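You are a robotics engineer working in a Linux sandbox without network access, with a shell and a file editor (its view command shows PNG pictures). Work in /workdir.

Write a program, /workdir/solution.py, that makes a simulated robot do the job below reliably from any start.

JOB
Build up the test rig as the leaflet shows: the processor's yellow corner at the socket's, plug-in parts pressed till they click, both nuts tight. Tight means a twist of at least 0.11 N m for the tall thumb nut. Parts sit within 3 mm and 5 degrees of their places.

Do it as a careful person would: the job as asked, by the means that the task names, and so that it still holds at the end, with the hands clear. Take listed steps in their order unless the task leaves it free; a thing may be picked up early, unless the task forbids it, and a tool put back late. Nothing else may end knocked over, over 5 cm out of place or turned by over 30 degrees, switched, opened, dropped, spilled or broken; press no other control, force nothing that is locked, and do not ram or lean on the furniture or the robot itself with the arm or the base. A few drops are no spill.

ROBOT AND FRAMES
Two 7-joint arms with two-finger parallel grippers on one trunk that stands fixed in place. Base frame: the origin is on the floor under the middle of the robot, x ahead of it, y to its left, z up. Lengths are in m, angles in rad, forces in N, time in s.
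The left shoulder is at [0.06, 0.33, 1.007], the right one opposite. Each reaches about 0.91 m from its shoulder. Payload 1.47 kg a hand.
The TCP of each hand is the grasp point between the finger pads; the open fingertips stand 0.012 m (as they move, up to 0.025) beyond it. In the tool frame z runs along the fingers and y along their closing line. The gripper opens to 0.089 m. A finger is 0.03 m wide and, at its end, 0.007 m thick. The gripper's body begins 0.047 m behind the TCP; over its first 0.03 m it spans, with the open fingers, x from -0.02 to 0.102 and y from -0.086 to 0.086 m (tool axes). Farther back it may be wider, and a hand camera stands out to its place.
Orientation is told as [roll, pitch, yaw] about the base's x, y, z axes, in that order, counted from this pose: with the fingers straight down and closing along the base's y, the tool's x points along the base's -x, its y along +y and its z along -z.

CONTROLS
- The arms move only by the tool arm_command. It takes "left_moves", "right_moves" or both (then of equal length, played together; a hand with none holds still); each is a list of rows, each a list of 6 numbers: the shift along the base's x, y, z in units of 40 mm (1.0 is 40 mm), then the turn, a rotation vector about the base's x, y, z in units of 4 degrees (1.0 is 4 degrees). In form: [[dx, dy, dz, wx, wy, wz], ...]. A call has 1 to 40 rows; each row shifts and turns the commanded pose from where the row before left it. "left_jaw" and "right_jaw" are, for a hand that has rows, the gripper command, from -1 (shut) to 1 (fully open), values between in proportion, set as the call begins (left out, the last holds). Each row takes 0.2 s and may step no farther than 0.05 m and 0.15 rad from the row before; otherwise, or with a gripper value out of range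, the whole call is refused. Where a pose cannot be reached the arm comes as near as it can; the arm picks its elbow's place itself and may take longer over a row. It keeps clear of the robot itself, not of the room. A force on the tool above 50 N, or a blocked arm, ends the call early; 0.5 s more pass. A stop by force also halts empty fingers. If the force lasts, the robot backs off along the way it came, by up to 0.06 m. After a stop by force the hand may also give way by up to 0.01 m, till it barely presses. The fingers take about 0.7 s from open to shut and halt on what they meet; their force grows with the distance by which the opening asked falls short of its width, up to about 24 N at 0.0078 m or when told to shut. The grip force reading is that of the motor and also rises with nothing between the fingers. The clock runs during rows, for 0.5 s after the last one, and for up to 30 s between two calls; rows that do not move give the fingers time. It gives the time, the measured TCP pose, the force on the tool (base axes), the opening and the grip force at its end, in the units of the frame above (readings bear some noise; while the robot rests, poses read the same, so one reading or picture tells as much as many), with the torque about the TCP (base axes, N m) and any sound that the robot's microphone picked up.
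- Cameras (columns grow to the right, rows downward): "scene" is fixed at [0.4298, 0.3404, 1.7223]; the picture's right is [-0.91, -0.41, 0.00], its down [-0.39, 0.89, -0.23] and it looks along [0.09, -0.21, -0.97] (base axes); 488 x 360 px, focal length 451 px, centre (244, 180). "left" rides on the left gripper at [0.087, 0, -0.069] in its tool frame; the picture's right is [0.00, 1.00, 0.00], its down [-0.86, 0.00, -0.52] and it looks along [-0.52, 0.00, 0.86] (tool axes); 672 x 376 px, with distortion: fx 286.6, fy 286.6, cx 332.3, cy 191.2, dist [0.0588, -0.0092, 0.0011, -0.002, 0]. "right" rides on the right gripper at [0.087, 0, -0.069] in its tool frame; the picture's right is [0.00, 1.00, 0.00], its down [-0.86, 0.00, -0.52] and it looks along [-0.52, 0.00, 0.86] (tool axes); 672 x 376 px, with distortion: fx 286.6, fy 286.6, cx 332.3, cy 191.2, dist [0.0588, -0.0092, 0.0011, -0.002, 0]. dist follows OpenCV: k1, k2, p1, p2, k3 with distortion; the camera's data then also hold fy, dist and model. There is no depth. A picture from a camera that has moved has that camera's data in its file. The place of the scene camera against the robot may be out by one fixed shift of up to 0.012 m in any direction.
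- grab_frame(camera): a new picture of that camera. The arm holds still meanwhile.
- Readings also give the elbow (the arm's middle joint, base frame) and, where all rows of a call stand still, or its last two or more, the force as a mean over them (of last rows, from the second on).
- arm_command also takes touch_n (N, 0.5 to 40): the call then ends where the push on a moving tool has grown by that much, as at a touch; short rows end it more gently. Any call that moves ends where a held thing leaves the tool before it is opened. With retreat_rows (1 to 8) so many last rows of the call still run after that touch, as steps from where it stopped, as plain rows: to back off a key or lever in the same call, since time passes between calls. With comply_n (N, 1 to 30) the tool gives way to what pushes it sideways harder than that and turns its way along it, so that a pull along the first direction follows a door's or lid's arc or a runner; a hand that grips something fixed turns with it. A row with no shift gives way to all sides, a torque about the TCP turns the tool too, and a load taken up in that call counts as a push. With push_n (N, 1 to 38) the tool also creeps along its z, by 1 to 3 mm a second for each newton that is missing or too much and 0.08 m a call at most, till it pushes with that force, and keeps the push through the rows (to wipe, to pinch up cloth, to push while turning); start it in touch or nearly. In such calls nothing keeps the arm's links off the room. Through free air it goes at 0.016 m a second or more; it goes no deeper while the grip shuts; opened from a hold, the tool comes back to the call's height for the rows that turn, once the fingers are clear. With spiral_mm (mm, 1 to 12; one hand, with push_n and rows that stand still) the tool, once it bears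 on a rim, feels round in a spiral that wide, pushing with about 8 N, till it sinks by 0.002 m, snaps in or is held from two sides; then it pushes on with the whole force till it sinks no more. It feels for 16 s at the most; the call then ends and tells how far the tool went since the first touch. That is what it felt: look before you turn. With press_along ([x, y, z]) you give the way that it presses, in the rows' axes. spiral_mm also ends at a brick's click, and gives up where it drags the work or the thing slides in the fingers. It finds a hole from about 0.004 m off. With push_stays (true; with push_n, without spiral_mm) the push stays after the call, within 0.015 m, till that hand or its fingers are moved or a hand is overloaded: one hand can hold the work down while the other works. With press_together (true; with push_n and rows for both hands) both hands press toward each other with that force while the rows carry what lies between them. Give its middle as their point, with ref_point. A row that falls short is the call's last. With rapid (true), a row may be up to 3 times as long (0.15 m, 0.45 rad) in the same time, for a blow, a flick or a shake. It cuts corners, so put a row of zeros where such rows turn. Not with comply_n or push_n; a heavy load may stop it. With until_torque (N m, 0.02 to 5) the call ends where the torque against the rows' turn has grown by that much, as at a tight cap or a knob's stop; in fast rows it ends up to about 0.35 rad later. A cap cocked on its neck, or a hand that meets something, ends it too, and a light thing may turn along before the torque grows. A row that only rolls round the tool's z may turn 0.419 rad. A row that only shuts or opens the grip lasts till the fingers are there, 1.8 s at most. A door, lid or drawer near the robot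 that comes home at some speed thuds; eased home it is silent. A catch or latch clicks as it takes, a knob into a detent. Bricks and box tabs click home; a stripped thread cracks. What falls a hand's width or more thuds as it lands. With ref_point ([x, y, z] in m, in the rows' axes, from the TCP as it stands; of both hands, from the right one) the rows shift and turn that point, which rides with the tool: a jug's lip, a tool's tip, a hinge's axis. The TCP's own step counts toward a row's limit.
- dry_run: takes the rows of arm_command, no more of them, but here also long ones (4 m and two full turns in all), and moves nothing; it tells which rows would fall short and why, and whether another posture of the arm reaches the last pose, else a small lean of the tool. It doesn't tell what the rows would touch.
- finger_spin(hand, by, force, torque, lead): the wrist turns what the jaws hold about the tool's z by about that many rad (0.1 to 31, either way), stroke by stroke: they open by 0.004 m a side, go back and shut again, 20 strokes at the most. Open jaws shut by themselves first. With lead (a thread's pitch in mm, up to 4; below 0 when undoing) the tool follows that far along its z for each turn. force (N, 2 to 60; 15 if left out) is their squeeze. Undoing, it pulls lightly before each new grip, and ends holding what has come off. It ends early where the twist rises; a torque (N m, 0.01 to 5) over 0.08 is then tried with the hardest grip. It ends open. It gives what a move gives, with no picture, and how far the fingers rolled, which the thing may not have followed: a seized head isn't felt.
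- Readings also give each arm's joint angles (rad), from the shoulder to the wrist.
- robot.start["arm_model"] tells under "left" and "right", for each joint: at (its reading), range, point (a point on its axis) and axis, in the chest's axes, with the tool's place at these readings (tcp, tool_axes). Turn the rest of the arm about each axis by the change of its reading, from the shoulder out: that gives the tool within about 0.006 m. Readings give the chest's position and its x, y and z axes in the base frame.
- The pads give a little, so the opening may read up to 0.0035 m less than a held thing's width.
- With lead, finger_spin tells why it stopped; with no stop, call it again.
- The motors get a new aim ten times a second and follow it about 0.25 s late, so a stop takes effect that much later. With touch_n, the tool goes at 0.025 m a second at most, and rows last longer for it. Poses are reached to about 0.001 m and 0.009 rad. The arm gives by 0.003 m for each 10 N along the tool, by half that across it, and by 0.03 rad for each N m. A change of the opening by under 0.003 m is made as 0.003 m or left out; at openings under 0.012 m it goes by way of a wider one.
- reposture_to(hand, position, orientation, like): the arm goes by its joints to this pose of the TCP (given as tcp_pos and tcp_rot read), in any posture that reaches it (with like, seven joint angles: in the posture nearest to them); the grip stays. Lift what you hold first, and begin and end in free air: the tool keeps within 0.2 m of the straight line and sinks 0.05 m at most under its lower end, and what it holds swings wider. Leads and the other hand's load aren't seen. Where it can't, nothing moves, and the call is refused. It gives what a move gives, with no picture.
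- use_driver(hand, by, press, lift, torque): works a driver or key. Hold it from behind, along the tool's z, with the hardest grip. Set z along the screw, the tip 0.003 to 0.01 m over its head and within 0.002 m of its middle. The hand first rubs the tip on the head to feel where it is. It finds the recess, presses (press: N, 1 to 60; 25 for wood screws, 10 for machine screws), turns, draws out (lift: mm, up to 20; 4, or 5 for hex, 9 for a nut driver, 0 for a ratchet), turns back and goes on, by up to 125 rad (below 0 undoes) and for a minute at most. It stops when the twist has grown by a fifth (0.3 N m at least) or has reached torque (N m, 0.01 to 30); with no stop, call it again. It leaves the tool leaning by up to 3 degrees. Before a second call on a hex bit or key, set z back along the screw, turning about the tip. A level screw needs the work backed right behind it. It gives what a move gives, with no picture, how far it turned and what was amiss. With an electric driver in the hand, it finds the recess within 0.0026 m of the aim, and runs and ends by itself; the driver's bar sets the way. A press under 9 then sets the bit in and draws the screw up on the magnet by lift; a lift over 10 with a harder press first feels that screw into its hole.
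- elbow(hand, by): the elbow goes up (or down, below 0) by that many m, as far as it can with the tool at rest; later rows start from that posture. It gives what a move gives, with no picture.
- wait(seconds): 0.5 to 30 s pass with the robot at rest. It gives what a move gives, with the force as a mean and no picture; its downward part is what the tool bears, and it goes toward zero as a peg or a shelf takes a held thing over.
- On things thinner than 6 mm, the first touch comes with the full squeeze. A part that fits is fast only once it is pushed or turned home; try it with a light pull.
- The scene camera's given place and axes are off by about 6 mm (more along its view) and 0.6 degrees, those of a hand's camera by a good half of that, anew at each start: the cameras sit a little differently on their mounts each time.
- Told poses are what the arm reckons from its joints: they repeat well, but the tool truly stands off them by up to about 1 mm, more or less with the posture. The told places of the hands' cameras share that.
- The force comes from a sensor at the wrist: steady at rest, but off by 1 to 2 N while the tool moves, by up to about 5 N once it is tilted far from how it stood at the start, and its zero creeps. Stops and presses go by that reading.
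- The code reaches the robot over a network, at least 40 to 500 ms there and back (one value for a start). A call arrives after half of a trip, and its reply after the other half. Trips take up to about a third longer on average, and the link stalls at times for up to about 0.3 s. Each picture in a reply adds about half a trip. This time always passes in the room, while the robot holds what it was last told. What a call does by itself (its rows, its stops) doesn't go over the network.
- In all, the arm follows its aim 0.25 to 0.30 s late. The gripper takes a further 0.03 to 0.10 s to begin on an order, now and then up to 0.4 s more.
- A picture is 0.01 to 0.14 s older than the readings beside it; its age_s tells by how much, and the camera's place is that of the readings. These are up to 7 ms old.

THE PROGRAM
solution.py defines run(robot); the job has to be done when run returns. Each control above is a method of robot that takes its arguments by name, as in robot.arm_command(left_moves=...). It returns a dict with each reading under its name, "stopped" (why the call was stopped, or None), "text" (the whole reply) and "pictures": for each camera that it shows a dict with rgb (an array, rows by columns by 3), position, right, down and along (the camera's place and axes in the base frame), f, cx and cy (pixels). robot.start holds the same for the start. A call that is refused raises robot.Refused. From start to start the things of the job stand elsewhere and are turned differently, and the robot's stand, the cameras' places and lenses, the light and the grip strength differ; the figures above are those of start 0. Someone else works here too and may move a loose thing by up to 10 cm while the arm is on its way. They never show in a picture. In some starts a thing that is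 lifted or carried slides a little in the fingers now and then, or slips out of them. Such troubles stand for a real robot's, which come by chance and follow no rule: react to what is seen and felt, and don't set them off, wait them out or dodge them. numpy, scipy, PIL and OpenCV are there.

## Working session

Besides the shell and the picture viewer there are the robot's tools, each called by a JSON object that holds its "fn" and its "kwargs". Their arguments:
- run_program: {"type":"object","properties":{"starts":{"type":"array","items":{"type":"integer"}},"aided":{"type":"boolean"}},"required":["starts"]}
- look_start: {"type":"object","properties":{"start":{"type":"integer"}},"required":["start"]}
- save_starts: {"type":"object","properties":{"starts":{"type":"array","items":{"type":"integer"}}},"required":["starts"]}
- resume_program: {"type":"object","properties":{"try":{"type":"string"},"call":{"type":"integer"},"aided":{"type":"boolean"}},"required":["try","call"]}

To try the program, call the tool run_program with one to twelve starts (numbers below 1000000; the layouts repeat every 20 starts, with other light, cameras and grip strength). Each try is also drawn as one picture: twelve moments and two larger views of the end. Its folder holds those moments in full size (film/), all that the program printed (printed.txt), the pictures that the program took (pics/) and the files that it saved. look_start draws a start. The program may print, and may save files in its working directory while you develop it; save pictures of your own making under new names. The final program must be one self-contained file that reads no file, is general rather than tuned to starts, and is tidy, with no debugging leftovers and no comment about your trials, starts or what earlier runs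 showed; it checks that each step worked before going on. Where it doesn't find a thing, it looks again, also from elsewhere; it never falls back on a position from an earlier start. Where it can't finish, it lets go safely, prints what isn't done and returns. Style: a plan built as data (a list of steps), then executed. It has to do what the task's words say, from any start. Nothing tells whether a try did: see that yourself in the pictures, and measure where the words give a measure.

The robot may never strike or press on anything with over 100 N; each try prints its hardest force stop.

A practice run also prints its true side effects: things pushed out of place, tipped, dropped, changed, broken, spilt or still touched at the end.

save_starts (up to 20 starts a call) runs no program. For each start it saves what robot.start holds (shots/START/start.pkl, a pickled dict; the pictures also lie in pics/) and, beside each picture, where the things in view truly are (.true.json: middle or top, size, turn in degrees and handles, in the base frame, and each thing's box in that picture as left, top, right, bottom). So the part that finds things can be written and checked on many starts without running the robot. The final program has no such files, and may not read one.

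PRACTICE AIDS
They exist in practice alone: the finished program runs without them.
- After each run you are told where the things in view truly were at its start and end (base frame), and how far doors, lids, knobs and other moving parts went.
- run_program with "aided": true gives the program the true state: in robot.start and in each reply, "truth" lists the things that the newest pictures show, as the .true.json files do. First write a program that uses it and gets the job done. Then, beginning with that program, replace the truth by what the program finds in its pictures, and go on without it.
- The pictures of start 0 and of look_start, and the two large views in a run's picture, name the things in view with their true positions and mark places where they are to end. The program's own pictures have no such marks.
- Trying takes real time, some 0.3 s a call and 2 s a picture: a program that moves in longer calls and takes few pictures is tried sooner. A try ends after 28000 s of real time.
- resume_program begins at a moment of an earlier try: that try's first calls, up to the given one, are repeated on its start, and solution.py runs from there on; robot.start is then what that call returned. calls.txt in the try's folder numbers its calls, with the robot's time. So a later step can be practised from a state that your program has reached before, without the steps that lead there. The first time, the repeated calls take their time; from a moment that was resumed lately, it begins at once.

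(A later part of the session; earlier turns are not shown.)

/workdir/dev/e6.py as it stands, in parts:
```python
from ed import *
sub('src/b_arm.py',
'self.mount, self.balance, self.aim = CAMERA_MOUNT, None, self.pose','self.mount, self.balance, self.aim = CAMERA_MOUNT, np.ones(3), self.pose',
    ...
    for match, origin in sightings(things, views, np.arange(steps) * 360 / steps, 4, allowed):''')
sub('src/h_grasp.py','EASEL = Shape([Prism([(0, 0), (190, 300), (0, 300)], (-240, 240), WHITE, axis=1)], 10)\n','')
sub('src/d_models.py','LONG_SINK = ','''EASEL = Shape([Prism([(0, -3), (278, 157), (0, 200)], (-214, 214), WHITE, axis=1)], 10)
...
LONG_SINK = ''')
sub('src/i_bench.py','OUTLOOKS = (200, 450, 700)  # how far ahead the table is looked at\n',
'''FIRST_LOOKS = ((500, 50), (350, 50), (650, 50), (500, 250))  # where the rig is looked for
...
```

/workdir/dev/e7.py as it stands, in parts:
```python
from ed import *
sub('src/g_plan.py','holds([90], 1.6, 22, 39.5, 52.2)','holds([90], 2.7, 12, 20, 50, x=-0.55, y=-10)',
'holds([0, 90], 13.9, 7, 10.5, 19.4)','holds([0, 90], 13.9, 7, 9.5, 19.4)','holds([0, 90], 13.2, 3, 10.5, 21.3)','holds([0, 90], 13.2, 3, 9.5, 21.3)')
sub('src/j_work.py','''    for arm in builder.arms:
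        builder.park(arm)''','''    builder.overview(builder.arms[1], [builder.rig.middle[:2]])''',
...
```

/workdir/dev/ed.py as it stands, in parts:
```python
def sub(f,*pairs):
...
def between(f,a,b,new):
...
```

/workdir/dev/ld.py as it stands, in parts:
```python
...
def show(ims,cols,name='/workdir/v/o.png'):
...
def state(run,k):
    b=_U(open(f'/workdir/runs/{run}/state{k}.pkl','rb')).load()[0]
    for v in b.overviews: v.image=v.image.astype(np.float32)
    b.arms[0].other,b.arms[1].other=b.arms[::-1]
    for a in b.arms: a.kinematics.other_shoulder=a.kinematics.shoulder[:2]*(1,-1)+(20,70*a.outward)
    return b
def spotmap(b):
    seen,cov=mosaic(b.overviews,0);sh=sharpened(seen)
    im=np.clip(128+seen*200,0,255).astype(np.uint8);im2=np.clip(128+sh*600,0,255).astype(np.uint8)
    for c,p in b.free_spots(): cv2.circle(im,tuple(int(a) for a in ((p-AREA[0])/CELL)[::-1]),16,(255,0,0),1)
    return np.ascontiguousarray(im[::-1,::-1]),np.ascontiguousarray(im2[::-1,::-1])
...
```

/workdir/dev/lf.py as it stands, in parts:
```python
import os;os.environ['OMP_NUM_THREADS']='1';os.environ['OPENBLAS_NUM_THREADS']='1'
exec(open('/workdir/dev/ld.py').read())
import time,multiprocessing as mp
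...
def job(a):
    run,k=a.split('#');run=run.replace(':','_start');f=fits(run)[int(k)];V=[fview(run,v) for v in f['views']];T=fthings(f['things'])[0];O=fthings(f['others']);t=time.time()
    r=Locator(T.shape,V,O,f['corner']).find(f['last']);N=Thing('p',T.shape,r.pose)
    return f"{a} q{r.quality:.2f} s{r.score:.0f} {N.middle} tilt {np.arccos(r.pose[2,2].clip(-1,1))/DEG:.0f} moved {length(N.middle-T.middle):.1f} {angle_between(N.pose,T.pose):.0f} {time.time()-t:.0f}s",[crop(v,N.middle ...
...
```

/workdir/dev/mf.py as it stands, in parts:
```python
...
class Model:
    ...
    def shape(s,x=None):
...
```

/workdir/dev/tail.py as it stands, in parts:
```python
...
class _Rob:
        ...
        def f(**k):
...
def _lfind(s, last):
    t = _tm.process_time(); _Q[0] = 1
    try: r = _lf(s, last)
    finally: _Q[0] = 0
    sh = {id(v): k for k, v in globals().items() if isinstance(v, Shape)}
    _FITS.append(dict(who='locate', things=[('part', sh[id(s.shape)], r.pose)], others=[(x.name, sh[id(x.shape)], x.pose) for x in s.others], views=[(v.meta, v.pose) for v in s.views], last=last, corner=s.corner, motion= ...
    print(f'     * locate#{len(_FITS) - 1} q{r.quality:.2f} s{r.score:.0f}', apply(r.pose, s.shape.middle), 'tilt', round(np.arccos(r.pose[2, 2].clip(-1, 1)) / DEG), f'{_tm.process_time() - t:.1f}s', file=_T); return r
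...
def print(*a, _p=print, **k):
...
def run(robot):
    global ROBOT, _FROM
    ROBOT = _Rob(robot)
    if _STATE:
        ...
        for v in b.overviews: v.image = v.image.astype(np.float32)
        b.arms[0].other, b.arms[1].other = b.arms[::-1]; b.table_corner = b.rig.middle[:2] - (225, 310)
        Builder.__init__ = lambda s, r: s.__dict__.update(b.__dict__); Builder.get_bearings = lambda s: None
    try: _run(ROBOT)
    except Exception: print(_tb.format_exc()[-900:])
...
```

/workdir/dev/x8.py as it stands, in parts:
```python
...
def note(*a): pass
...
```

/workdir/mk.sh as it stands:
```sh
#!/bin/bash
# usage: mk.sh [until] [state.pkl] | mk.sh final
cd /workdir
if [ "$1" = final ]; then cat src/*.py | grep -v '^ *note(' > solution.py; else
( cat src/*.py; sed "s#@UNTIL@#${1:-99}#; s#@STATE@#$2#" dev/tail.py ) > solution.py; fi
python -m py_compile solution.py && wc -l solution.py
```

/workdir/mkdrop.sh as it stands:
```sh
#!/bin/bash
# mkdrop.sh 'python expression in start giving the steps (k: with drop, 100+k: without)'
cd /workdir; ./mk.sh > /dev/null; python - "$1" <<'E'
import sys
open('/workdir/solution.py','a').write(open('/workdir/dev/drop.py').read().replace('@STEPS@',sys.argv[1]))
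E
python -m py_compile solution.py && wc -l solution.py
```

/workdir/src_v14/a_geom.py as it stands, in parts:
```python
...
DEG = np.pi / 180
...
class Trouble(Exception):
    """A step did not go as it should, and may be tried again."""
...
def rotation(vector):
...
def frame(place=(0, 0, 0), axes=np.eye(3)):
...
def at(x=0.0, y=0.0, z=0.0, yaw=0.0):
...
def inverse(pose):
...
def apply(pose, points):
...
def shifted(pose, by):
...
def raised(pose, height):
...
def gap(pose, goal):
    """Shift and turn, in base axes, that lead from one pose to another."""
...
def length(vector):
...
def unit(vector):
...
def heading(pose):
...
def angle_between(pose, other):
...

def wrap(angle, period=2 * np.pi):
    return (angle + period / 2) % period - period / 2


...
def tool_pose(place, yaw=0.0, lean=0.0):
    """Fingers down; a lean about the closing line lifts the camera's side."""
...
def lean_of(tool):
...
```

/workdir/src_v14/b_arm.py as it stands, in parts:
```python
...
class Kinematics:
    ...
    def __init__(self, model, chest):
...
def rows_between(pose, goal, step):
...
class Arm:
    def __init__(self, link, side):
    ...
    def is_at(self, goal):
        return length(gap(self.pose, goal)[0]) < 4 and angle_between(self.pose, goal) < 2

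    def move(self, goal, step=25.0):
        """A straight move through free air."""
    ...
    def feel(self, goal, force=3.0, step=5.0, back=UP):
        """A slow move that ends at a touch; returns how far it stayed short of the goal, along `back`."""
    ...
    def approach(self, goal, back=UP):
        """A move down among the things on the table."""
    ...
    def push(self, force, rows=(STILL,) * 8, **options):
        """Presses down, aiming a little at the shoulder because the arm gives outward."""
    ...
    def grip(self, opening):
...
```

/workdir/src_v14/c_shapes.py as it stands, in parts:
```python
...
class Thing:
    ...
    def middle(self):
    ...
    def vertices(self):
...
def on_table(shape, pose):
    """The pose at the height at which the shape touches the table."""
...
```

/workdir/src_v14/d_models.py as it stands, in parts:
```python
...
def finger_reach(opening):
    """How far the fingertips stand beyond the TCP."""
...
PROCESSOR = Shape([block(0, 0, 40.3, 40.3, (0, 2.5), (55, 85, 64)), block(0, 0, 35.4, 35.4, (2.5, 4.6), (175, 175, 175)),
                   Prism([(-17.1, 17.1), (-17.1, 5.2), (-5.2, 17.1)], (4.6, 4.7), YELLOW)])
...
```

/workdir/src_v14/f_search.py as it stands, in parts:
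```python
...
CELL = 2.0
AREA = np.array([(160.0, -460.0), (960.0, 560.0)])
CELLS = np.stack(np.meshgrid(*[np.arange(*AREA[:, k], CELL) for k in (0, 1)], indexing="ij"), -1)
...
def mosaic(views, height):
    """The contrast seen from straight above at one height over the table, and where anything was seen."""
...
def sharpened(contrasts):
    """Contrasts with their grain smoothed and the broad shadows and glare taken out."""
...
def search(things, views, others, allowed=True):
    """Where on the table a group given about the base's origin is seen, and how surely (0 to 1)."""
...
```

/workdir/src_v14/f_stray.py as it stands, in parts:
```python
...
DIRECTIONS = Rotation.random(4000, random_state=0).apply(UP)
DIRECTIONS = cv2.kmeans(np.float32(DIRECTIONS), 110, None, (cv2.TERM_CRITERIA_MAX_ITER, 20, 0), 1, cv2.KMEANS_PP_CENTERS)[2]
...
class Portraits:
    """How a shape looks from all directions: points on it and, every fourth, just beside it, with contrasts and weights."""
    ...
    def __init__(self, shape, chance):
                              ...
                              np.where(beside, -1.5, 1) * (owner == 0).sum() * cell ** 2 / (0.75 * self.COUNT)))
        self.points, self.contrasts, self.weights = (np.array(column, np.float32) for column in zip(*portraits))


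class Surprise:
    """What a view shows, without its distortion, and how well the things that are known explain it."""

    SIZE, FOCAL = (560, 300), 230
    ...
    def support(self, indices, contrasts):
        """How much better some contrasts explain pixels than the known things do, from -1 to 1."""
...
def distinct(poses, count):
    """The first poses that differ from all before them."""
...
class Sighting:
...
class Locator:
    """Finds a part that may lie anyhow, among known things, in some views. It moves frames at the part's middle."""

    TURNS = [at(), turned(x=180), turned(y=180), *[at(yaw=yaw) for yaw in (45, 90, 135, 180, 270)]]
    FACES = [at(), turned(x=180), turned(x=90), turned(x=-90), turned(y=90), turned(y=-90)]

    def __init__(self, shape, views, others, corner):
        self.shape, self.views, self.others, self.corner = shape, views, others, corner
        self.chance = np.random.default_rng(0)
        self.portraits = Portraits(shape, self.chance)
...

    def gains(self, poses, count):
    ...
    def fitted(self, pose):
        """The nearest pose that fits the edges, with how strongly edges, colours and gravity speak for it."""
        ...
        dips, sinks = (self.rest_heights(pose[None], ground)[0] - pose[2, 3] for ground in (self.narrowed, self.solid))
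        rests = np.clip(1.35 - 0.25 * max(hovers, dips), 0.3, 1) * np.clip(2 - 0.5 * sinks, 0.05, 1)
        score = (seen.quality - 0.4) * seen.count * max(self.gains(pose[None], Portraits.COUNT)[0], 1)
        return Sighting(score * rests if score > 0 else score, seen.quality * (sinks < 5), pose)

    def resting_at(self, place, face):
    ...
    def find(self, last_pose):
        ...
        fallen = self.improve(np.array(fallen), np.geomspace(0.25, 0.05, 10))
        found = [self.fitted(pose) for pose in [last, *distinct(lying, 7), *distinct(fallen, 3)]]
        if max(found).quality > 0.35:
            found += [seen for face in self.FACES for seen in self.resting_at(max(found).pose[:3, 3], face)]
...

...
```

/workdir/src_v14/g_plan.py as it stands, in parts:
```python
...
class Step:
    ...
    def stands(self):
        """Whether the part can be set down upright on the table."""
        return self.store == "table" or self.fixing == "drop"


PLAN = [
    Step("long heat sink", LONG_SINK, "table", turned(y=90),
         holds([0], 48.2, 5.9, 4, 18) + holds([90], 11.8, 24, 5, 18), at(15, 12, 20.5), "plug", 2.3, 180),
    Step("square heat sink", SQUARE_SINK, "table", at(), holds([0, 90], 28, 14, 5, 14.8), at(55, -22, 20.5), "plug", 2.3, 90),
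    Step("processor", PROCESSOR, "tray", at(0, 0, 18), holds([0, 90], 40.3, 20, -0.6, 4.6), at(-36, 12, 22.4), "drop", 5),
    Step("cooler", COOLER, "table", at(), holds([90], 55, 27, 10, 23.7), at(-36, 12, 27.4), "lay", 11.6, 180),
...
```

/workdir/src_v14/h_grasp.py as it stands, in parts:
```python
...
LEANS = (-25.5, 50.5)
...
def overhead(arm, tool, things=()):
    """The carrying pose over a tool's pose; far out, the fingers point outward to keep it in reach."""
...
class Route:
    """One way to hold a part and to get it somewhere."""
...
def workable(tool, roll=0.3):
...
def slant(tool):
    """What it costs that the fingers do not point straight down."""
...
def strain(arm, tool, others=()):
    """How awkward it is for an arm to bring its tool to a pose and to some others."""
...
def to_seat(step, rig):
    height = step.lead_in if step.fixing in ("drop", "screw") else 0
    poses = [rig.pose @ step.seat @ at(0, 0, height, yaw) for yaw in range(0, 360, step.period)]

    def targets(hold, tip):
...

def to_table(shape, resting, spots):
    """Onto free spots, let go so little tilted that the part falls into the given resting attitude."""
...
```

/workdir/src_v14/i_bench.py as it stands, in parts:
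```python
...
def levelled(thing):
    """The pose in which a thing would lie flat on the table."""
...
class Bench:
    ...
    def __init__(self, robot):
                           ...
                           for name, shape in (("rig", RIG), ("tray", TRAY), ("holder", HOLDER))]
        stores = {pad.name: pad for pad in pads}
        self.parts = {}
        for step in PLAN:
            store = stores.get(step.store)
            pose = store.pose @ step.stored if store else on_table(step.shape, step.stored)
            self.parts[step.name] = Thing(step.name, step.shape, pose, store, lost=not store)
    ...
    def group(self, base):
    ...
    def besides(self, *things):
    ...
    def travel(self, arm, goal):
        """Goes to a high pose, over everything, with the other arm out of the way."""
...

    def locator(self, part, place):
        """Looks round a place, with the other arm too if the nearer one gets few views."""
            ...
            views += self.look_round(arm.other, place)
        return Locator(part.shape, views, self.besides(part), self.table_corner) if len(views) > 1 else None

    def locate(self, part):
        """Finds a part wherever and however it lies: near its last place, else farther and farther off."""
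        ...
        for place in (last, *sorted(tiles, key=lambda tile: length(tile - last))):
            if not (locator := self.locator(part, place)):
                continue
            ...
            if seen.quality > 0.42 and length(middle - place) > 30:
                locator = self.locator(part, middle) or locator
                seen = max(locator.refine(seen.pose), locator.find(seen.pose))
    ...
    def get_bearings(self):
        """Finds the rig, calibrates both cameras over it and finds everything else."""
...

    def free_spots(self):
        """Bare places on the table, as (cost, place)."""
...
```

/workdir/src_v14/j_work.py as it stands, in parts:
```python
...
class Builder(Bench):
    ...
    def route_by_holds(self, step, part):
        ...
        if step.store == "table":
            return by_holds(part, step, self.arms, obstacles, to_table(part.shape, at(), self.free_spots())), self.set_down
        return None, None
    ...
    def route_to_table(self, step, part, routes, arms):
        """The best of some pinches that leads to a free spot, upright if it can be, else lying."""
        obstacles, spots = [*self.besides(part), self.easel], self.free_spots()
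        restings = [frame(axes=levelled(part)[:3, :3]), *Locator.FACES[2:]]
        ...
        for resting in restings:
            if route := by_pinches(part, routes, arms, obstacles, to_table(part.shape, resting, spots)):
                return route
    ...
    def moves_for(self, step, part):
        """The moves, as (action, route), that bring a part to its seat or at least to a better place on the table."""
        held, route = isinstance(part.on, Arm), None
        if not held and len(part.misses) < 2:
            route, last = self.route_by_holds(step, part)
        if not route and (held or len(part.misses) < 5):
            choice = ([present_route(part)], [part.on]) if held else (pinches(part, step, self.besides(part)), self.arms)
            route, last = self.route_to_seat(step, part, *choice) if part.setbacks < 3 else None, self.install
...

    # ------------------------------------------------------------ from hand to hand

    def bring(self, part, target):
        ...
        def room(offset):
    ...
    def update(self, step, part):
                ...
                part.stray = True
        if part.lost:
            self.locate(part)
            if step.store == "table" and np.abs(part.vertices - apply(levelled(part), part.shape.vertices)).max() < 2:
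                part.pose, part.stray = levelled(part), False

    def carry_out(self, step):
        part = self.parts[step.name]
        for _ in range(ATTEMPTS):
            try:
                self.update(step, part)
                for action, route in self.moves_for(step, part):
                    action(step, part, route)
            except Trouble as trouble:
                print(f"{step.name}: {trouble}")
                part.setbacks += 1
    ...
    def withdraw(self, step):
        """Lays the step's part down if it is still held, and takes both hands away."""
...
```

```bash
cd /workdir; python - <<'E'
exec(open('dev/ed.py').read())
# --- Locator: homes, and the share of the outline that a sighting explains
sub('src/f_stray.py',
'''    def __init__(self, shape, views, others, corner):
        self.shape, self.views, self.others, self.corner = shape, views, others, corner
''','''    def __init__(self, shape, views, others, corner, homes):
        self.shape, self.views, self.others, self.corner, self.homes = shape, views, others, corner, homes
''',
'''        rests = np.clip(1.35 - 0.25 * max(hovers, dips), 0.3, 1) * np.clip(2 - 0.5 * sinks, 0.05, 1)
        score = (seen.quality - 0.4) * seen.count * max(self.gains(pose[None], Portraits.COUNT)[0], 1)
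        return Sighting(score * rests if score > 0 else score, seen.quality * (sinks < 5), pose)
''','''        if any(is_close(seen.motion @ part.pose, home, 4.5, 7) for home in self.homes):
            hovers = dips = sinks = 0
        rests = np.clip(1.35 - 0.25 * max(hovers, dips), 0.3, 1) * np.clip(2 - 0.5 * sinks, 0.05, 1)
        gain = max(self.gains(pose[None], Portraits.COUNT)[0], 1)
        share = gain / np.mean([self.portraits.area(inverse(pose) @ view.pose) for view in self.views])
        score = (seen.quality - 0.4) * seen.count * gain
        sunk = sinks > max(5, 0.09 * self.portraits.radius)
        return Sighting(score * rests if score > 0 else score, 0 if sunk else seen.quality * min(1, share / 0.22), pose)
''',
'''        found = [self.fitted(pose) for pose in [last, *distinct(lying, 7), *distinct(fallen, 3)]]
''','''        homes = [home @ at(*self.shape.middle) for home in self.homes]
        found = [self.fitted(pose) for pose in [last, *homes, *distinct(lying, 7), *distinct(fallen, 3)]]
''',
'''for column in zip(*portraits))
''','''for column in zip(*portraits))

    def area(self, camera):
        """That of the outline, seen from a camera whose pose is given about the shape's middle."""
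        return np.maximum(self.weights[(DIRECTIONS @ camera[:3, 3]).argmax()], 0).sum()
''',
'''    """Finds a part that may lie anyhow, among known things, in some views. It moves frames at the part's middle."""
''','''    """Finds a part that may lie anyhow, among known things, in some views. It moves frames at the part's middle.

    `homes` are the part's poses in its pocket and its seat, which the relief of the things does not show.
    """
''')
sub('src/a_geom.py','''def wrap(angle''','''def is_close(pose, other, shift, angle):
    return length(gap(pose, other)[0]) < shift and angle_between(pose, other) < angle


def wrap(angle''')
sub('src/b_arm.py','''        return length(gap(self.pose, goal)[0]) < 4 and angle_between(self.pose, goal) < 2
''','''        return is_close(self.pose, goal, 4, 2)
''')
sub('src/g_plan.py','''        return self.store == "table" or self.fixing == "drop"
''','''        return self.store == "table" or self.fixing == "drop"

    def seats(self, rig):
        """The poses in which the part may end."""
        return [rig.pose @ self.seat @ at(yaw=yaw) for yaw in range(0, 360, self.period)]
''')
sub('src/h_grasp.py','''    poses = [rig.pose @ step.seat @ at(0, 0, height, yaw) for yaw in range(0, 360, step.period)]
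''','''    poses = [seat @ at(z=height) for seat in step.seats(rig)]
''')
between('src/h_grasp.py','def to_table(','\n\n\x00' if 0 else None,'''def free_spots(room):
    """The best places to set something down, as (cost, place), from how far each cell is from the bare table's end."""
    costs = np.where(room > 32, 40 / (room + 1) + np.linalg.norm(CELLS - (480, 0), axis=2) / 200, np.inf)
    spots = []
    while len(spots) < 6 and costs.min() < np.inf:
        cell = np.unravel_index(costs.argmin(), costs.shape)
        spots.append((costs[cell], CELLS[cell]))
        costs[np.linalg.norm(CELLS - CELLS[cell], axis=2) < 60] = np.inf
    return spots


def to_table(shape, resting, room):
    """Onto free spots, let go so little tilted that the part falls into the given resting attitude."""
    footprint = apply(resting, shape.points[::5] - shape.middle)
    places = []
    for cost, spot in free_spots(room):
        for yaw in range(0, 360, 45):
            cells = np.clip((apply(at(*spot, 0, yaw), footprint)[:, :2] - AREA[0]) / CELL, 0, np.array(room.shape) - 1).astype(int)
            places.append((cost + 60 * np.mean(room[tuple(cells.T)] < 5), at(*spot, 0, yaw)))

    def targets(_, tip):
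        lean = lean_of(resting @ tip)
        tilt = np.clip(np.clip(lean, LEANS[0] + 0.5, LEANS[1] - 0.5) - lean, -20, 20)
        attitude = resting @ frame(axes=rotation(tip[:3, 1] * tilt * DEG))
        if not workable(attitude @ tip):
            return None, []
        centred = on_table(shape, shifted(attitude, -apply(attitude, shape.middle)))
        return support(shape, attitude), [(cost + abs(tilt) / 10 + slant(attitude @ tip), place @ centred) for cost, place in places]

    return targets


''')
between('src/i_bench.py','    def free_spots(self):',None,'''    def room(self):
        """How far the bare table reaches round each cell."""
        seen, covered = mosaic(self.overviews, 0)
        bare = np.uint8(covered & (np.abs(sharpened(seen)) < (0.06, 0.08, 0.08)).all(-1))
        for thing in (*self.besides(), self.easel):
            corners = (thing.vertices[:, :2] - AREA[0]) / CELL
            cv2.fillConvexPoly(bare, cv2.convexHull(np.int32(corners[:, ::-1])), 0)
        return cv2.distanceTransform(np.pad(bare, 1), cv2.DIST_L2, 5)[1:-1, 1:-1] * CELL


''')
sub('src/i_bench.py',
'''        stores = {pad.name: pad for pad in pads}
        self.parts = {}
        for step in PLAN:
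            store = stores.get(step.store)
''','''        self.stores, self.parts = {pad.name: pad for pad in pads}, {}
        for step in PLAN:
            store = self.stores.get(step.store)
''',
'''    def locator(self, part, place):''','''    def locator(self, part, place, homes):''',
'''self.besides(part), self.table_corner) if''','''self.besides(part), self.table_corner, homes) if''',
'''    def locate(self, part):''','''    def locate(self, part, homes):''',
'''(locator := self.locator(part, place))''','''(locator := self.locator(part, place, homes))''',
'''self.locator(part, middle) or locator''','''self.locator(part, middle, homes) or locator''')
sub('src/j_work.py',
'''to_table(part.shape, at(), self.free_spots())''','''to_table(part.shape, at(), self.room())''',
'''        obstacles, spots = [*self.besides(part), self.easel], self.free_spots()''','''        obstacles, room = [*self.besides(part), self.easel], self.room()''',
'''to_table(part.shape, resting, spots)''','''to_table(part.shape, resting, room)''',
'''        if part.lost:
            self.locate(part)
            if step.store == "table" and np.abs(part.vertices - apply(levelled(part), part.shape.vertices)).max() < 2:
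                part.pose, part.stray = levelled(part), False
''','''        if part.lost:
            self.recover(step, part)

    def recover(self, step, part):
        """Finds a lost part, which may also have fallen flat on the table, back into its pocket or into its seat."""
        store = self.stores.get(step.store)
        homes = [(self.rig, seat) for seat in step.seats(self.rig)] + ([(store, store.pose @ step.stored)] if store else [])
        self.locate(part, [pose for _, pose in homes])
        for base, pose in homes:
            if is_close(part.pose, pose, 1.5, 2.5 if base is self.rig else 4) and (base is store or step.fixing in ("drop", "lay")):
                part.on, part.pose, part.stray = base, pose, False
        if part.stray and not store and np.abs(part.vertices - apply(levelled(part), part.shape.vertices)).max() < 2:
            part.pose, part.stray = levelled(part), False
''',
'''                for action, route in self.moves_for(step, part):
''','''                for action, route in self.moves_for(step, part) if part.on is not self.rig else ():
''',
'''        held, route = isinstance(part.on, Arm), None
        if not held and len(part.misses) < 2:
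''','''        held, route = isinstance(part.on, Arm), None
        if step.fixing == "drop" and not held and len(part.misses) < 2 and (route := drag(part, step.seats(self.rig)[0], self.arms)):
            return [(self.coax, route)]
        if not held and len(part.misses) < 2:
''',
'''    # ------------------------------------------------------------ from hand to hand
''','''    def coax(self, step, part, route):
        """Draws a flat part that rides on its rim into the seat, with the fingertips on its top."""
        arm, tool, way = route.arm, part.pose @ route.grip, gap(part.pose, route.target)[0] * (1, 1, 0)
        self.travel(arm, overhead(arm, tool))
        arm.grip(0)
        part.lost, part.misses = True, (*part.misses, route.grip)
        arm.approach(raised(tool, 6))
        arm.feel(raised(tool, -3), 2, 1)
        arm.push(2.5, rows_between(arm.pose, shifted(arm.pose, way + 2 * unit(way)), 0.3))
        arm.move(raised(arm.pose, 30), 10)

    # ------------------------------------------------------------ from hand to hand
''')
s=open('src/h_pinch.py').read()
s=s.rstrip('\n')+'''


def drag(part, seat, arms):
    """A route on which shut fingers bear on the top of a part that has all but reached its seat, or None."""
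    if not is_close(part.pose, seat, 5, 9):
        return None
    top = apply(part.pose, (0, 0, part.shape.high[2] + finger_reach(0)))
    tools = [tool_pose(top, heading(seat) + yaw) for yaw in range(0, 360, 90)]
    routes = [Route(strain(arm, overhead(arm, tool), [tool]), inverse(part.pose) @ tool, 0, 0, True, arm, seat)
              for arm in arms for tool in tools]
    return min([route for route in routes if route.cost < np.inf], key=cost_of, default=None)


'''
open('src/h_pinch.py','w').write(s)
sub('dev/tail.py',"last=last, corner=s.corner,","last=last, corner=s.corner, homes=s.homes,",
"b.table_corner = b.rig.middle[:2] - (225, 310)","b.table_corner = b.rig.middle[:2] - (225, 310); b.stores = {t.name: t for t in b.things[1:3]}")
sub('dev/lf.py',"r=Locator(T.shape,V,O,f['corner'])","st=[s for s in PLAN if s.shape is T.shape and not any(is_close(o.pose,h,3,5) for o in O if o.shape is T.shape for h in s.seats(O[0]))][0];H=st.seats(O[0])+[o.pose@st.stored for o in O if o.name==st.store];r=Locator(T.shape,V,O,f['corner'],H)")
sub('dev/ld.py',"    b.arms[0].other,b.arms[1].other=b.arms[::-1]\n","    b.arms[0].other,b.arms[1].other=b.arms[::-1];b.stores={t.name:t for t in b.things[1:3]}\n","b.free_spots()","free_spots(b.room())")
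E
tail -c 200 src/h_grasp.py | cat -A | tail -4; ./mk.sh; time python dev/lf.py '022:44#177' '022:44#236' '022:44#265' '022:44#408' '022:44#181' '022:45#64' '022:45#92' '022:44#373'
```

```text
$
    return targets$
$
$
2375 solution.py
022:44#177 q0.91 s1656606 [763.39 303.06 782.86] tilt 2 moved 6.1 10 14s
022:44#236 q0.87 s1124726 [764.   303.22 782.54] tilt 3 moved 1.8 180 14s
022:44#265 q0.78 s22099 [408.9   -0.05 748.27] tilt 92 moved 0.0 0 17s
022:44#408 q0.45 s13424 [706.18 460.91 754.97] tilt 112 moved 0.0 0 13s
022:44#181 q0.41 s37579 [684.6  486.37 771.19] tilt 104 moved 0.0 0 17s
022:45#64 q0.97 s607550 [509.92 -19.28 766.2 ] tilt 4 moved 0.0 0 14s
022:45#92 q0.99 s380441 [389.89  -9.77 742.96] tilt 0 moved 0.0 0 13s
022:44#373 q0.51 s92272 [417.32   3.47 750.9 ] tilt 91 moved 4.2 3 16s
real	1m2.812s
user	1m58.098s
sys	0m1.273s
```

```bash
cd /workdir; grep -E '==== (13|2) ' runs/022_start44/trace.txt runs/022_start45/trace.txt; sed -n '445,460p' runs/022_start44/calls.txt | cut -c1-150; ./mk.sh 14 /workdir/runs/022_start44/state13.pkl
```

```text
runs/022_start44/trace.txt:==== 2 processor (call 111)
runs/022_start44/trace.txt:==== 13 graphics card (call 445)
runs/022_start45/trace.txt:==== 2 processor (call 107)
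runs/022_start45/trace.txt:==== 13 graphics card (call 579)
445 1063.4 s grab_frame
446 1066.1 s arm_command
447 1070.8 s reposture_to
448 1071.6 s arm_command
449 1071.7 s grab_frame
450 1073.7 s arm_command
451 1073.7 s grab_frame
452 1075.4 s arm_command
453 1075.5 s grab_frame
454 1078.1 s arm_command
455 1079.1 s arm_command
456 1080.7 s arm_command
457 1082.1 s arm_command
458 1082.9 s arm_command
459 1084.0 s reposture_to
460 1084.0 s grab_frame
2375 solution.py
```

{"fn": "resume_program", "kwargs": {"try": "022_start44", "call": 445}}

```text
start 44: the program ran to its end; ended at 935 s after 28 calls; force stops 0; side effects: none; picture: runs/023_start44/film.png
truly, at the start (base frame, m): test rig middle [0.597, 0.076, 0.76], turned -89.0 degrees; test processor middle [0.505, -0.103, 0.76], turned -87.0 degrees; processor cooler middle [0.653, -0.112, 0.752], turned 114.0 degrees; memory module middle [0.63, 0.301, 0.765], turned -179.0 degrees; memory module middle [0.672, 0.302, 0.765], turned -179.0 degrees; graphics card middle [0.764, 0.304, 0.783], turned -89.0 degrees; network card middle [0.711, 0.336, 0.778], turned -89.0 degrees; flash drive middle [0.718, 0.256, 0.788], turned -89.0 degrees; round beeper middle [0.529, 0.342, 0.758], turned -89.0 degrees; start module middle [0.53, 0.262, 0.759], turned -89.0 degrees; code display middle [0.577, 0.343, 0.765], turned -89.0 degrees; clock module middle [0.579, 0.263, 0.765], turned -89.0 degrees; square heat sink middle [0.811, -0.179, 0.747], turned -59.0 degrees; long heat sink middle [0.784, 0.124, 0.746], turned -164.0 degrees; tall thumb nut middle [0.488, -0.155, 0.764], turned 93.0 degrees; tall thumb nut middle [0.528, -0.189, 0.764], turned 93.0 degrees
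truly, at the end (base frame, m): test rig middle [0.596, 0.076, 0.76], turned -89.0 degrees; test processor middle [0.56, 0.087, 0.765], turned -89.0 degrees; processor cooler middle [0.596, -0.149, 0.752], turned 104.0 degrees; memory module middle [0.568, -0.009, 0.778], turned -90.0 degrees; memory module middle [0.567, 0.013, 0.778], turned -89.0 degrees; graphics card middle [0.691, 0.089, 0.796], turned -89.0 degrees; network card middle [0.711, 0.336, 0.778], turned -89.0 degrees; flash drive middle [0.717, 0.256, 0.788], turned -89.0 degrees; round beeper middle [0.499, 0.147, 0.771], turned 91.0 degrees; start module middle [0.5, 0.113, 0.771], turned 90.0 degrees; code display middle [0.499, 0.078, 0.778], turned -90.0 degrees; clock module middle [0.499, 0.039, 0.779], turned -90.0 degrees; square heat sink middle [0.652, 0.055, 0.767], turned -90.0 degrees; long heat sink middle [0.611, 0.088, 0.769], turned 91.0 degrees; tall thumb nut middle [0.56, 0.129, 0.787], turned -178.0 degrees; tall thumb nut middle [0.527, -0.189, 0.764], turned 136.0 degrees
Stopped at the network card: until. Not done: network card, flash drive.
cpu 9
```

```bash
cd /workdir; cat > dev/fault.py <<'E'

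# ======== dev: deliberate faults, to practise the recovery
import re as _re
_F = [None]
def _dbring(b, part, target, _b=Builder.bring):
    if _F[0] is None or part.shape is PROCESSOR: return _b(b, part, target)
    rng, _F[0] = _F[0], None; arm = part.on
    arm.move(raised(arm.pose, rng.uniform(-4, 1))); arm.grip(arm.opening + 12)
    raise Trouble('DELIBERATE DROP')
Builder.bring = _dbring
def _dinstall(b, step, part, route, _i=Builder.install):
    if _F[0] is not None and part.shape is PROCESSOR:
        rng, _F[0] = _F[0], None; a = rng.uniform(0, 7); r = rng.uniform(1.6, 2.6)
        part.in_tool = part.in_tool @ at(r * np.cos(a), r * np.sin(a), 0, rng.normal() * 1.0); note('OFFSET', r, a / DEG)
    return _i(b, step, part, route)
Builder.install = _dinstall
def _run(robot):
    b = Builder(robot); b.get_bearings()
    start = int(_re.search(r'start(\d+)', _os.getcwd()).group(1)); rng = np.random.default_rng(start)
    for k in @STEPS@:
        step = PLAN[abs(k) % 100]; _F[0] = rng if 0 <= k < 100 else None
        try: b.carry_out(step)
        except (Trouble, Impasse) as t:
            print('FAILED', step.name, t)
            try: b.withdraw(step)
            except Trouble as t: print('withdraw', t)
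        finally: _pk.dump(_FITS, open('fits.pkl', 'wb'))
    b.withdraw(step)
E
sed 's/drop.py/fault.py/' mkdrop.sh > mkfault.sh; chmod +x mkfault.sh; ./mkfault.sh '[2, (13,7,9,14)[start%4], (15,11,12,10)[start%4]]'
```

```text
2403 solution.py
```

{"fn": "run_program", "kwargs": {"starts": [44,45,38,39], "aided": true}}

```text
start 44: the program ran to its end; ended at 249 s after 142 calls; force stops 0; side effects: none; picture: runs/024_start44/film.png
truly, at the start (base frame, m): test rig middle [0.597, 0.076, 0.76], turned -89.0 degrees; test processor middle [0.505, -0.103, 0.76], turned -87.0 degrees; processor cooler middle [0.653, -0.112, 0.752], turned 114.0 degrees; memory module middle [0.63, 0.301, 0.765], turned -179.0 degrees; memory module middle [0.672, 0.302, 0.765], turned -179.0 degrees; graphics card middle [0.764, 0.304, 0.783], turned -89.0 degrees; network card middle [0.711, 0.336, 0.778], turned -89.0 degrees; flash drive middle [0.718, 0.256, 0.788], turned -89.0 degrees; round beeper middle [0.529, 0.342, 0.758], turned -89.0 degrees; start module middle [0.53, 0.262, 0.759], turned -89.0 degrees; code display middle [0.577, 0.343, 0.765], turned -89.0 degrees; clock module middle [0.579, 0.263, 0.765], turned -89.0 degrees; square heat sink middle [0.811, -0.179, 0.747], turned -59.0 degrees; long heat sink middle [0.784, 0.124, 0.746], turned -164.0 degrees; tall thumb nut middle [0.488, -0.155, 0.764], turned 93.0 degrees; tall thumb nut middle [0.528, -0.189, 0.764], turned 93.0 degrees
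truly, at the end (base frame, m): test rig middle [0.597, 0.076, 0.76], turned -89.0 degrees; test processor middle [0.561, 0.087, 0.767], turned -91.0 degrees; processor cooler middle [0.653, -0.112, 0.752], turned 114.0 degrees; memory module middle [0.628, 0.302, 0.765], turned -179.0 degrees; memory module middle [0.67, 0.302, 0.765], turned -179.0 degrees; graphics card middle [0.691, 0.089, 0.796], turned -89.0 degrees; network card middle [0.71, 0.336, 0.778], turned -89.0 degrees; flash drive middle [0.664, 0.004, 0.801], turned -89.0 degrees; round beeper middle [0.527, 0.343, 0.758], turned -89.0 degrees; start module middle [0.528, 0.263, 0.759], turned -89.0 degrees; code display middle [0.575, 0.344, 0.765], turned -89.0 degrees; square heat sink middle [0.811, -0.179, 0.747], turned -59.0 degrees; long heat sink middle [0.784, 0.124, 0.746], turned -164.0 degrees; tall thumb nut middle [0.488, -0.155, 0.764], turned 93.0 degrees; tall thumb nut middle [0.528, -0.189, 0.764], turned 93.0 degrees; cooler fan middle [0.767, -0.107, 0.746], turned 141.0 degrees
graphics card: DELIBERATE DROP
flash drive: DELIBERATE DROP
flash drive: it slipped out of the fingers
cpu 69

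start 45: the program ran to its end; ended at 256 s after 126 calls; force stops 0; side effects: none; picture: runs/024_start45/film.png
truly, at the start (base frame, m): test rig middle [0.546, -0.032, 0.76], turned -89.0 degrees; test processor middle [0.443, -0.204, 0.76], turned -93.0 degrees; processor cooler middle [0.535, -0.218, 0.752], turned -91.0 degrees; memory module middle [0.567, 0.181, 0.765], turned 176.0 degrees; memory module middle [0.609, 0.178, 0.765], turned 176.0 degrees; graphics card middle [0.701, 0.172, 0.783], turned -94.0 degrees; network card middle [0.651, 0.209, 0.778], turned -94.0 degrees; flash drive middle [0.65, 0.129, 0.788], turned -94.0 degrees; round beeper middle [0.47, 0.23, 0.758], turned -94.0 degrees; start module middle [0.464, 0.151, 0.759], turned -94.0 degrees; code display middle [0.517, 0.227, 0.765], turned -94.0 degrees; clock module middle [0.513, 0.148, 0.765], turned -94.0 degrees; square heat sink middle [0.702, -0.016, 0.747], turned -15.0 degrees; long heat sink middle [0.715, -0.196, 0.746], turned 51.0 degrees; tall thumb nut middle [0.421, -0.253, 0.764], turned 87.0 degrees; tall thumb nut middle [0.457, -0.291, 0.764], turned 87.0 degrees
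truly, at the end (base frame, m): test rig middle [0.546, -0.032, 0.76], turned -89.0 degrees; test processor middle [0.511, -0.02, 0.767], turned -91.0 degrees; processor cooler middle [0.535, -0.218, 0.752], turned -91.0 degrees; memory module middle [0.566, 0.181, 0.765], turned 176.0 degrees; memory module middle [0.517, -0.094, 0.778], turned -89.0 degrees; graphics card middle [0.7, 0.172, 0.783], turned -94.0 degrees; network card middle [0.65, 0.209, 0.778], turned -94.0 degrees; flash drive middle [0.649, 0.129, 0.788], turned -94.0 degrees; round beeper middle [0.469, 0.231, 0.758], turned -94.0 degrees; start module middle [0.45, 0.005, 0.771], turned -89.0 degrees; code display middle [0.517, 0.228, 0.765], turned -94.0 degrees; clock module middle [0.512, 0.148, 0.765], turned -94.0 degrees; square heat sink middle [0.702, -0.016, 0.747], turned -15.0 degrees; long heat sink middle [0.715, -0.196, 0.746], turned 51.0 degrees; tall thumb nut middle [0.421, -0.253, 0.764], turned 87.0 degrees; tall thumb nut middle [0.457, -0.291, 0.764], turned 87.0 degrees
first memory module: DELIBERATE DROP
start module: DELIBERATE DROP
cpu 53

start 38: the program ran to its end; ended at 443 s after 213 calls; force stops 0; side effects: none; picture: runs/024_start38/film.png
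truly, at the start (base frame, m): test rig middle [0.449, 0.071, 0.76], turned -91.0 degrees; test processor middle [0.335, -0.097, 0.76], turned -94.0 degrees; processor cooler middle [0.474, -0.139, 0.752], turned -13.0 degrees; memory module middle [0.436, 0.29, 0.765], turned 179.0 degrees; memory module middle [0.478, 0.289, 0.765], turned 179.0 degrees; graphics card middle [0.571, 0.288, 0.783], turned -91.0 degrees; network card middle [0.519, 0.322, 0.778], turned -91.0 degrees; flash drive middle [0.522, 0.241, 0.788], turned -91.0 degrees; round beeper middle [0.337, 0.335, 0.758], turned -91.0 degrees; start module middle [0.336, 0.255, 0.759], turned -91.0 degrees; code display middle [0.385, 0.334, 0.765], turned -91.0 degrees; clock module middle [0.384, 0.254, 0.765], turned -91.0 degrees; square heat sink middle [0.625, -0.031, 0.747], turned 69.0 degrees; long heat sink middle [0.638, 0.041, 0.746], turned 113.0 degrees; tall thumb nut middle [0.312, -0.146, 0.764], turned 86.0 degrees; tall thumb nut middle [0.347, -0.185, 0.764], turned 86.0 degrees
truly, at the end (base frame, m): test rig middle [0.449, 0.071, 0.76], turned -91.0 degrees; test processor middle [0.413, 0.083, 0.765], turned -91.0 degrees; processor cooler middle [0.474, -0.139, 0.752], turned -13.0 degrees; memory module middle [0.437, 0.29, 0.765], turned 179.0 degrees; memory module middle [0.479, 0.289, 0.765], turned 179.0 degrees; round beeper middle [0.354, 0.144, 0.771], turned -94.0 degrees; start module middle [0.336, 0.255, 0.759], turned -91.0 degrees; code display middle [0.385, 0.334, 0.765], turned -91.0 degrees; clock module middle [0.351, 0.036, 0.778], turned -92.0 degrees; square heat sink middle [0.625, -0.031, 0.747], turned 69.0 degrees; long heat sink middle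 [0.638, 0.041, 0.746], turned 113.0 degrees; tall thumb nut middle [0.312, -0.146, 0.764], turned 86.0 degrees; tall thumb nut middle [0.347, -0.185, 0.764], turned 86.0 degrees; card holder middle [0.457, 0.29, 0.748], turned -91.0 degrees; server lid middle [0.6, 0.485, 0.754], turned 0.0 degrees; front panel middle [0.712, 0.485, 0.803], turned -90.0 degrees
processor: it is not in its seat
clock module: DELIBERATE DROP
beeper: DELIBERATE DROP
beeper: it slipped out of the fingers
beeper: it did not click home
cpu 87

start 39: the program ran to its end; ended at 309 s after 155 calls; force stops 0; side effects: none; picture: runs/024_start39/film.png
truly, at the start (base frame, m): test rig middle [0.495, 0.068, 0.76], turned -91.0 degrees; test processor middle [0.389, -0.096, 0.76], turned -96.0 degrees; processor cooler middle [0.481, -0.144, 0.752], turned -87.0 degrees; memory module middle [0.45, 0.29, 0.765], turned -176.0 degrees; memory module middle [0.491, 0.293, 0.765], turned -176.0 degrees; graphics card middle [0.584, 0.3, 0.783], turned -86.0 degrees; network card middle [0.529, 0.33, 0.778], turned -86.0 degrees; flash drive middle [0.54, 0.25, 0.788], turned -86.0 degrees; round beeper middle [0.347, 0.326, 0.758], turned -86.0 degrees; start module middle [0.353, 0.246, 0.759], turned -86.0 degrees; code display middle [0.394, 0.329, 0.765], turned -86.0 degrees; clock module middle [0.401, 0.249, 0.765], turned -86.0 degrees; square heat sink middle [0.561, -0.195, 0.747], turned 180.0 degrees; long heat sink middle [0.679, -0.105, 0.746], turned -36.0 degrees; tall thumb nut middle [0.364, -0.144, 0.764], turned 84.0 degrees; tall thumb nut middle [0.398, -0.184, 0.764], turned 84.0 degrees
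truly, at the end (base frame, m): test rig middle [0.495, 0.069, 0.76], turned -91.0 degrees; test processor middle [0.459, 0.081, 0.765], turned -91.0 degrees; processor cooler middle [0.481, -0.144, 0.752], turned -87.0 degrees; memory module middle [0.448, 0.29, 0.765], turned -176.0 degrees; memory module middle [0.49, 0.293, 0.765], turned -176.0 degrees; graphics card middle [0.582, 0.3, 0.783], turned -86.0 degrees; network card middle [0.551, 0.117, 0.791], turned -91.0 degrees; flash drive middle [0.538, 0.25, 0.788], turned -86.0 degrees; round beeper middle [0.345, 0.325, 0.758], turned -86.0 degrees; start module middle [0.351, 0.245, 0.759], turned -86.0 degrees; code display middle [0.398, 0.074, 0.778], turned -91.0 degrees; clock module middle [0.399, 0.249, 0.765], turned -86.0 degrees; square heat sink middle [0.561, -0.195, 0.747], turned 180.0 degrees; long heat sink middle [0.679, -0.105, 0.746], turned -36.0 degrees; tall thumb nut middle [0.364, -0.144, 0.764], turned 84.0 degrees; tall thumb nut middle [0.398, -0.184, 0.764], turned 84.0 degrees
processor: it is not in its seat
network card: DELIBERATE DROP
code display: DELIBERATE DROP
cpu 83
```

```bash
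cd /workdir; for s in 44 45 38 39; do echo "--- $s"; sed -n '/==== 2 /,$p' runs/024_start$s/trace.txt | grep -E '====|!!!!|route|\* (OFFSET|locate|touch|spiral|pressed|seated|wiggled|measured)|push_n.: 2.5' | sed -E 's/np.float64//g; s/array//g; s/ +/ /g' | cut -c1-170; done; grep -E 'pic .*\[' runs/024_start44/trace.txt | sed -n '1,14p' | cut -c1-160
```

```text
--- 44
==== 2 processor (call 38)
 route take _dinstall ('r', (2.4), 'w40.3/54.3', '', 'slant', 0, 0, ([ 0., 0., 24.]), ([ 0., 0., -1.])) 0.3s
 * OFFSET 1.86 49.16
 * touch 3.69 [-0.4 0.7 0.4]
 * pressed 3.69
 * seated 0.96 [ 0.07 -1.05 1.89 -3.49 -0.16 -1.4 ]
==== 13 graphics card (call 68)
 route take _dinstall ('l', (0.8), 'w12.6/26.6', '', 'slant', 0, 0, ([-6., -1., 60.]), ([ 0., 0., -1.])) 0.8s
!!!! graphics card: DELIBERATE DROP
 route _dinstall ('l', (0.7), 'w12.8/20.8', '', 'slant', 1, 0, ([-6., -2., 59.]), ([ 0., 0., -1.])) 0.0s
 * touch 13.9 [-0.6 0.5 -1.1]
 * spiral 8.8
 * pressed 8.8
==== 15 flash drive (call 96)
 route take _dinstall ('l', (0.9), 'w4.6/18.6', '', 'slant', 1, 0, ([ 0., 0., 79.]), ([ 0., 0., -1.])) 0.6s
!!!! flash drive: DELIBERATE DROP
 route _dinstall ('l', (0.5), 'w5.2/13.2', '', 'slant', 0, 0, ([-0., -1., 79.]), ([ 0., 0., -1.])) 0.0s
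!!!! flash drive: it slipped out of the fingers
 * locate#52 q0.94 s37131 [716.64 254.91 788.13] tilt 0 8.6s
 route take _dinstall ('l', (0.9), 'w4.6/18.6', '', 'slant', 0, 0, ([ 0., 0., 79.]), ([ 0., 0., -1.])) 0.4s
 * touch 0.33 [-0.2 0.4 0.5]
 * pressed -1.07
!!!! cpu 69
--- 45
==== 2 processor (call 38)
 route take _dinstall ('r', (2.1), 'w40.3/54.3', '', 'slant', 0, 0, ([ 0., 0., 24.]), ([ 0., 0., -1.])) 0.3s
 * OFFSET 2.13 229.87
 * touch 4.2 [0.2 0.1 0.5]
 * pressed 4.2
 * seated 0.94 [ 0.41 0.88 1.7 3.02 0.74 -1.42]
==== 7 first memory module (call 67)
 route take _dinstall ('l', (0.9), 'w5.7/19.7', '', 'slant', 0, 0, ([ 0., 1., 38.]), ([ 0., 0., -1.])) 0.4s
!!!! first memory module: DELIBERATE DROP
 route _dinstall ('l', (0.5), 'w6.3/14.3', '', 'slant', 0, 0, ([ 0., 1., 38.]), ([ 0., 0., -1.])) 0.0s
 * touch 10.27 [ 0.1 -0.3 0.4]
 * spiral 10.07
 * pressed 8.27
==== 11 start module (call 96)
 route take _dinstall ('l', (1.6), 'w13.9/27.9', '', 'slant', 0, 0, ([ 0., 0., 35.]), ([ 0., 0., -1.])) 1.7s
!!!! start module: DELIBERATE DROP
 route _dinstall ('l', (0.3), 'w10.5/18.5', '', 'slant', 0, 0, ([-0., -0., 35.]), ([ 0., 0., -1.])) 0.1s
 * touch 14.57 [ 0. -0.3 1.4]
 * spiral 8.27
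 * pressed 8.27
!!!! cpu 53
--- 38
==== 2 processor (call 38)
 route take _dinstall ('r', (2.4), 'w40.3/54.3', '', 'slant', 0, 0, ([ 0., 0., 24.]), ([ 0., 0., -1.])) 0.3s
 * OFFSET 1.85 194.82
 * touch 6.13 [0.1 0.1 0.3]
 * pressed 6.13
 * seated 0.97 [ 2.11 1.55 3.62 -0.7 0.6 -0.47]
!!!! processor: it is not in its seat
 * locate#35 q0.93 s471721 [415.69 84.2 768.88] tilt 0 12.8s
 route take _dinstall ('l', (2.3), 'w40.3/54.3', '', 'slant', 0, 0, ([ 0., 0., 25.]), ([ 0., 0., -1.])) 0.4s
 * touch 1.36 [0.5 0.1 0.5]
 * pressed 1.36
 * seated 0.97 [ 0.18 -0.65 0.6 -0.85 0.42 -0.03]
==== 9 clock module (call 105)
 route take _dinstall ('l', (1.0), 'w5.2/19.2', '', 'slant', 0, 0, ([-2., 0., 36.]), ([ 0., 0., -1.])) 0.8s
!!!! clock module: DELIBERATE DROP
 route _dinstall ('l', (0.4), 'w5.0/13.0', '', 'slant', 0, 0, ([-2., -0., 37.]), ([-0., -0., -1.])) 0.1s
 * touch 15.59 [ 0.5 -0.2 0.2]
 * spiral 7.19
 * pressed 7.19
==== 12 beeper (call 132)
 route take _dinstall ('l', (2.5), 'w13.2/27.2', '', 'slant', 0, 0, ([ 0., 0., 35.]), ([ 0., 0., -1.])) 2.1s
!!!! beeper: DELIBERATE DROP
!!!! beeper: it slipped out of the fingers
 * locate#64 q1.00 s9451 [338.09 334.91 758.46] tilt 1 8.5s
 route take _dinstall ('l', (2.6), 'w13.2/27.2', '', 'slant', 1, 0, ([ 0., 0., 35.]), ([ 0., 0., -1.])) 1.4s
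 * touch 5.5 [0.6 0.1 0.3]
 * spiral 4.9
 * wiggled
 * wiggled
 * measured 0.73 [ 0.84 -0.15 -4.34 -2.45 1.97 7.87]
!!!! beeper: it did not click home
 route _dinstall ('l', (0.8), 'w13.2/21.2', '', 'slant', 90, 3, ([-1., -0., 30.]), ([ 0., 0., -1.])) 0.1s
 * touch 5.64 [1. 0.3 0.2]
 * spiral 5.24
 * pressed 0.34
!!!! cpu 87
--- 39
==== 2 processor (call 38)
 route take _dinstall ('r', (2.3), 'w40.3/54.3', '', 'slant', 0, 0, ([ 0., 0., 24.]), ([ 0., 0., -1.])) 0.3s
 * OFFSET 2.14 201.22
 * touch 3.46 [0. 0. 0.]
 * pressed 3.46
 * seated 0.97 [ 1.98 1.39 3.53 -0.89 0.38 -0.44]
!!!! processor: it is not in its seat
 * locate#35 q0.96 s609192 [461.57 82.17 767.91] tilt 0 11.5s
 route coax ('l', (0.1), 'w0.0/0.0', 'g', 'slant', 0, 0, ([ 0., 0., 29.]), ([-0., -0., -1.])) 0.1s
84 183s arm_ l {'push_n': 2.5} [458.2 79.7 791.9] F [1.2 1.3 2.7] w 0.0 
 * locate#36 q0.98 s635150 [459.31 80.48 765.37] tilt 0 12.0s
==== 14 network card (call 94)
 route take _dinstall ('l', (0.6), 'w2.7/16.7', '', 'slant', 0, 0, ([ -1., -10., 44.]), ([ 0., 0., -1.])) 0.4s
!!!! network card: DELIBERATE DROP
 route _dinstall ('l', (0.2), 'w2.9/10.9', '', 'slant', 0, 0, ([ -1., -11., 44.]), ([ 0., 0., -1.])) 0.0s
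 * touch 10.41 [0.1 0.6 0.6]
 * spiral 3.11
 * pressed 3.11
==== 10 code display (call 121)
 route take _dinstall ('l', (0.9), 'w5.8/19.8', '', 'slant', 0, 0, ([-2., 0., 38.]), ([ 0., 0., -1.])) 0.4s
!!!! code display: DELIBERATE DROP
 route _dinstall ('l', (0.4), 'w5.8/13.8', '', 'slant', 0, 0, ([-2., -1., 38.]), ([-0., -0., -1.])) 0.0s
 * touch 8.07 [-0.5 0.5 0.6]
 * spiral 6.77
 * pressed 6.67
!!!! cpu 83
41 pic right ([0.505, -0.103, 0.76], -87.0, 0)
43 pic right ([0.505, -0.103, 0.76], -87.0, 0)
45 pic right ([0.505, -0.103, 0.76], -87.0, 0)
51 pic right ([0.56, 0.086, 0.855], -90.0, 1)
53 pic right ([0.56, 0.086, 0.795], -90.0, 1)
55 pic right ([0.56, 0.086, 0.781], -90.0, 1)
62 pic right ([0.561, 0.086, 0.767], -91.0, 5)
66 pic right ([0.561, 0.086, 0.767], -91.0, 5)
68 pic right ([0.561, 0.086, 0.767], -91.0, 5)
72 pic left ([0.764, 0.304, 0.783], -89.0, 2)
74 pic left ([0.764, 0.304, 0.783], -89.0, 2)
76 pic left ([0.764, 0.304, 0.783], -89.0, 2)
85 pic left ([0.691, 0.087, 0.876], -90.0, 0)
87 pic left ([0.692, 0.089, 0.818], -89.0, 1)
```

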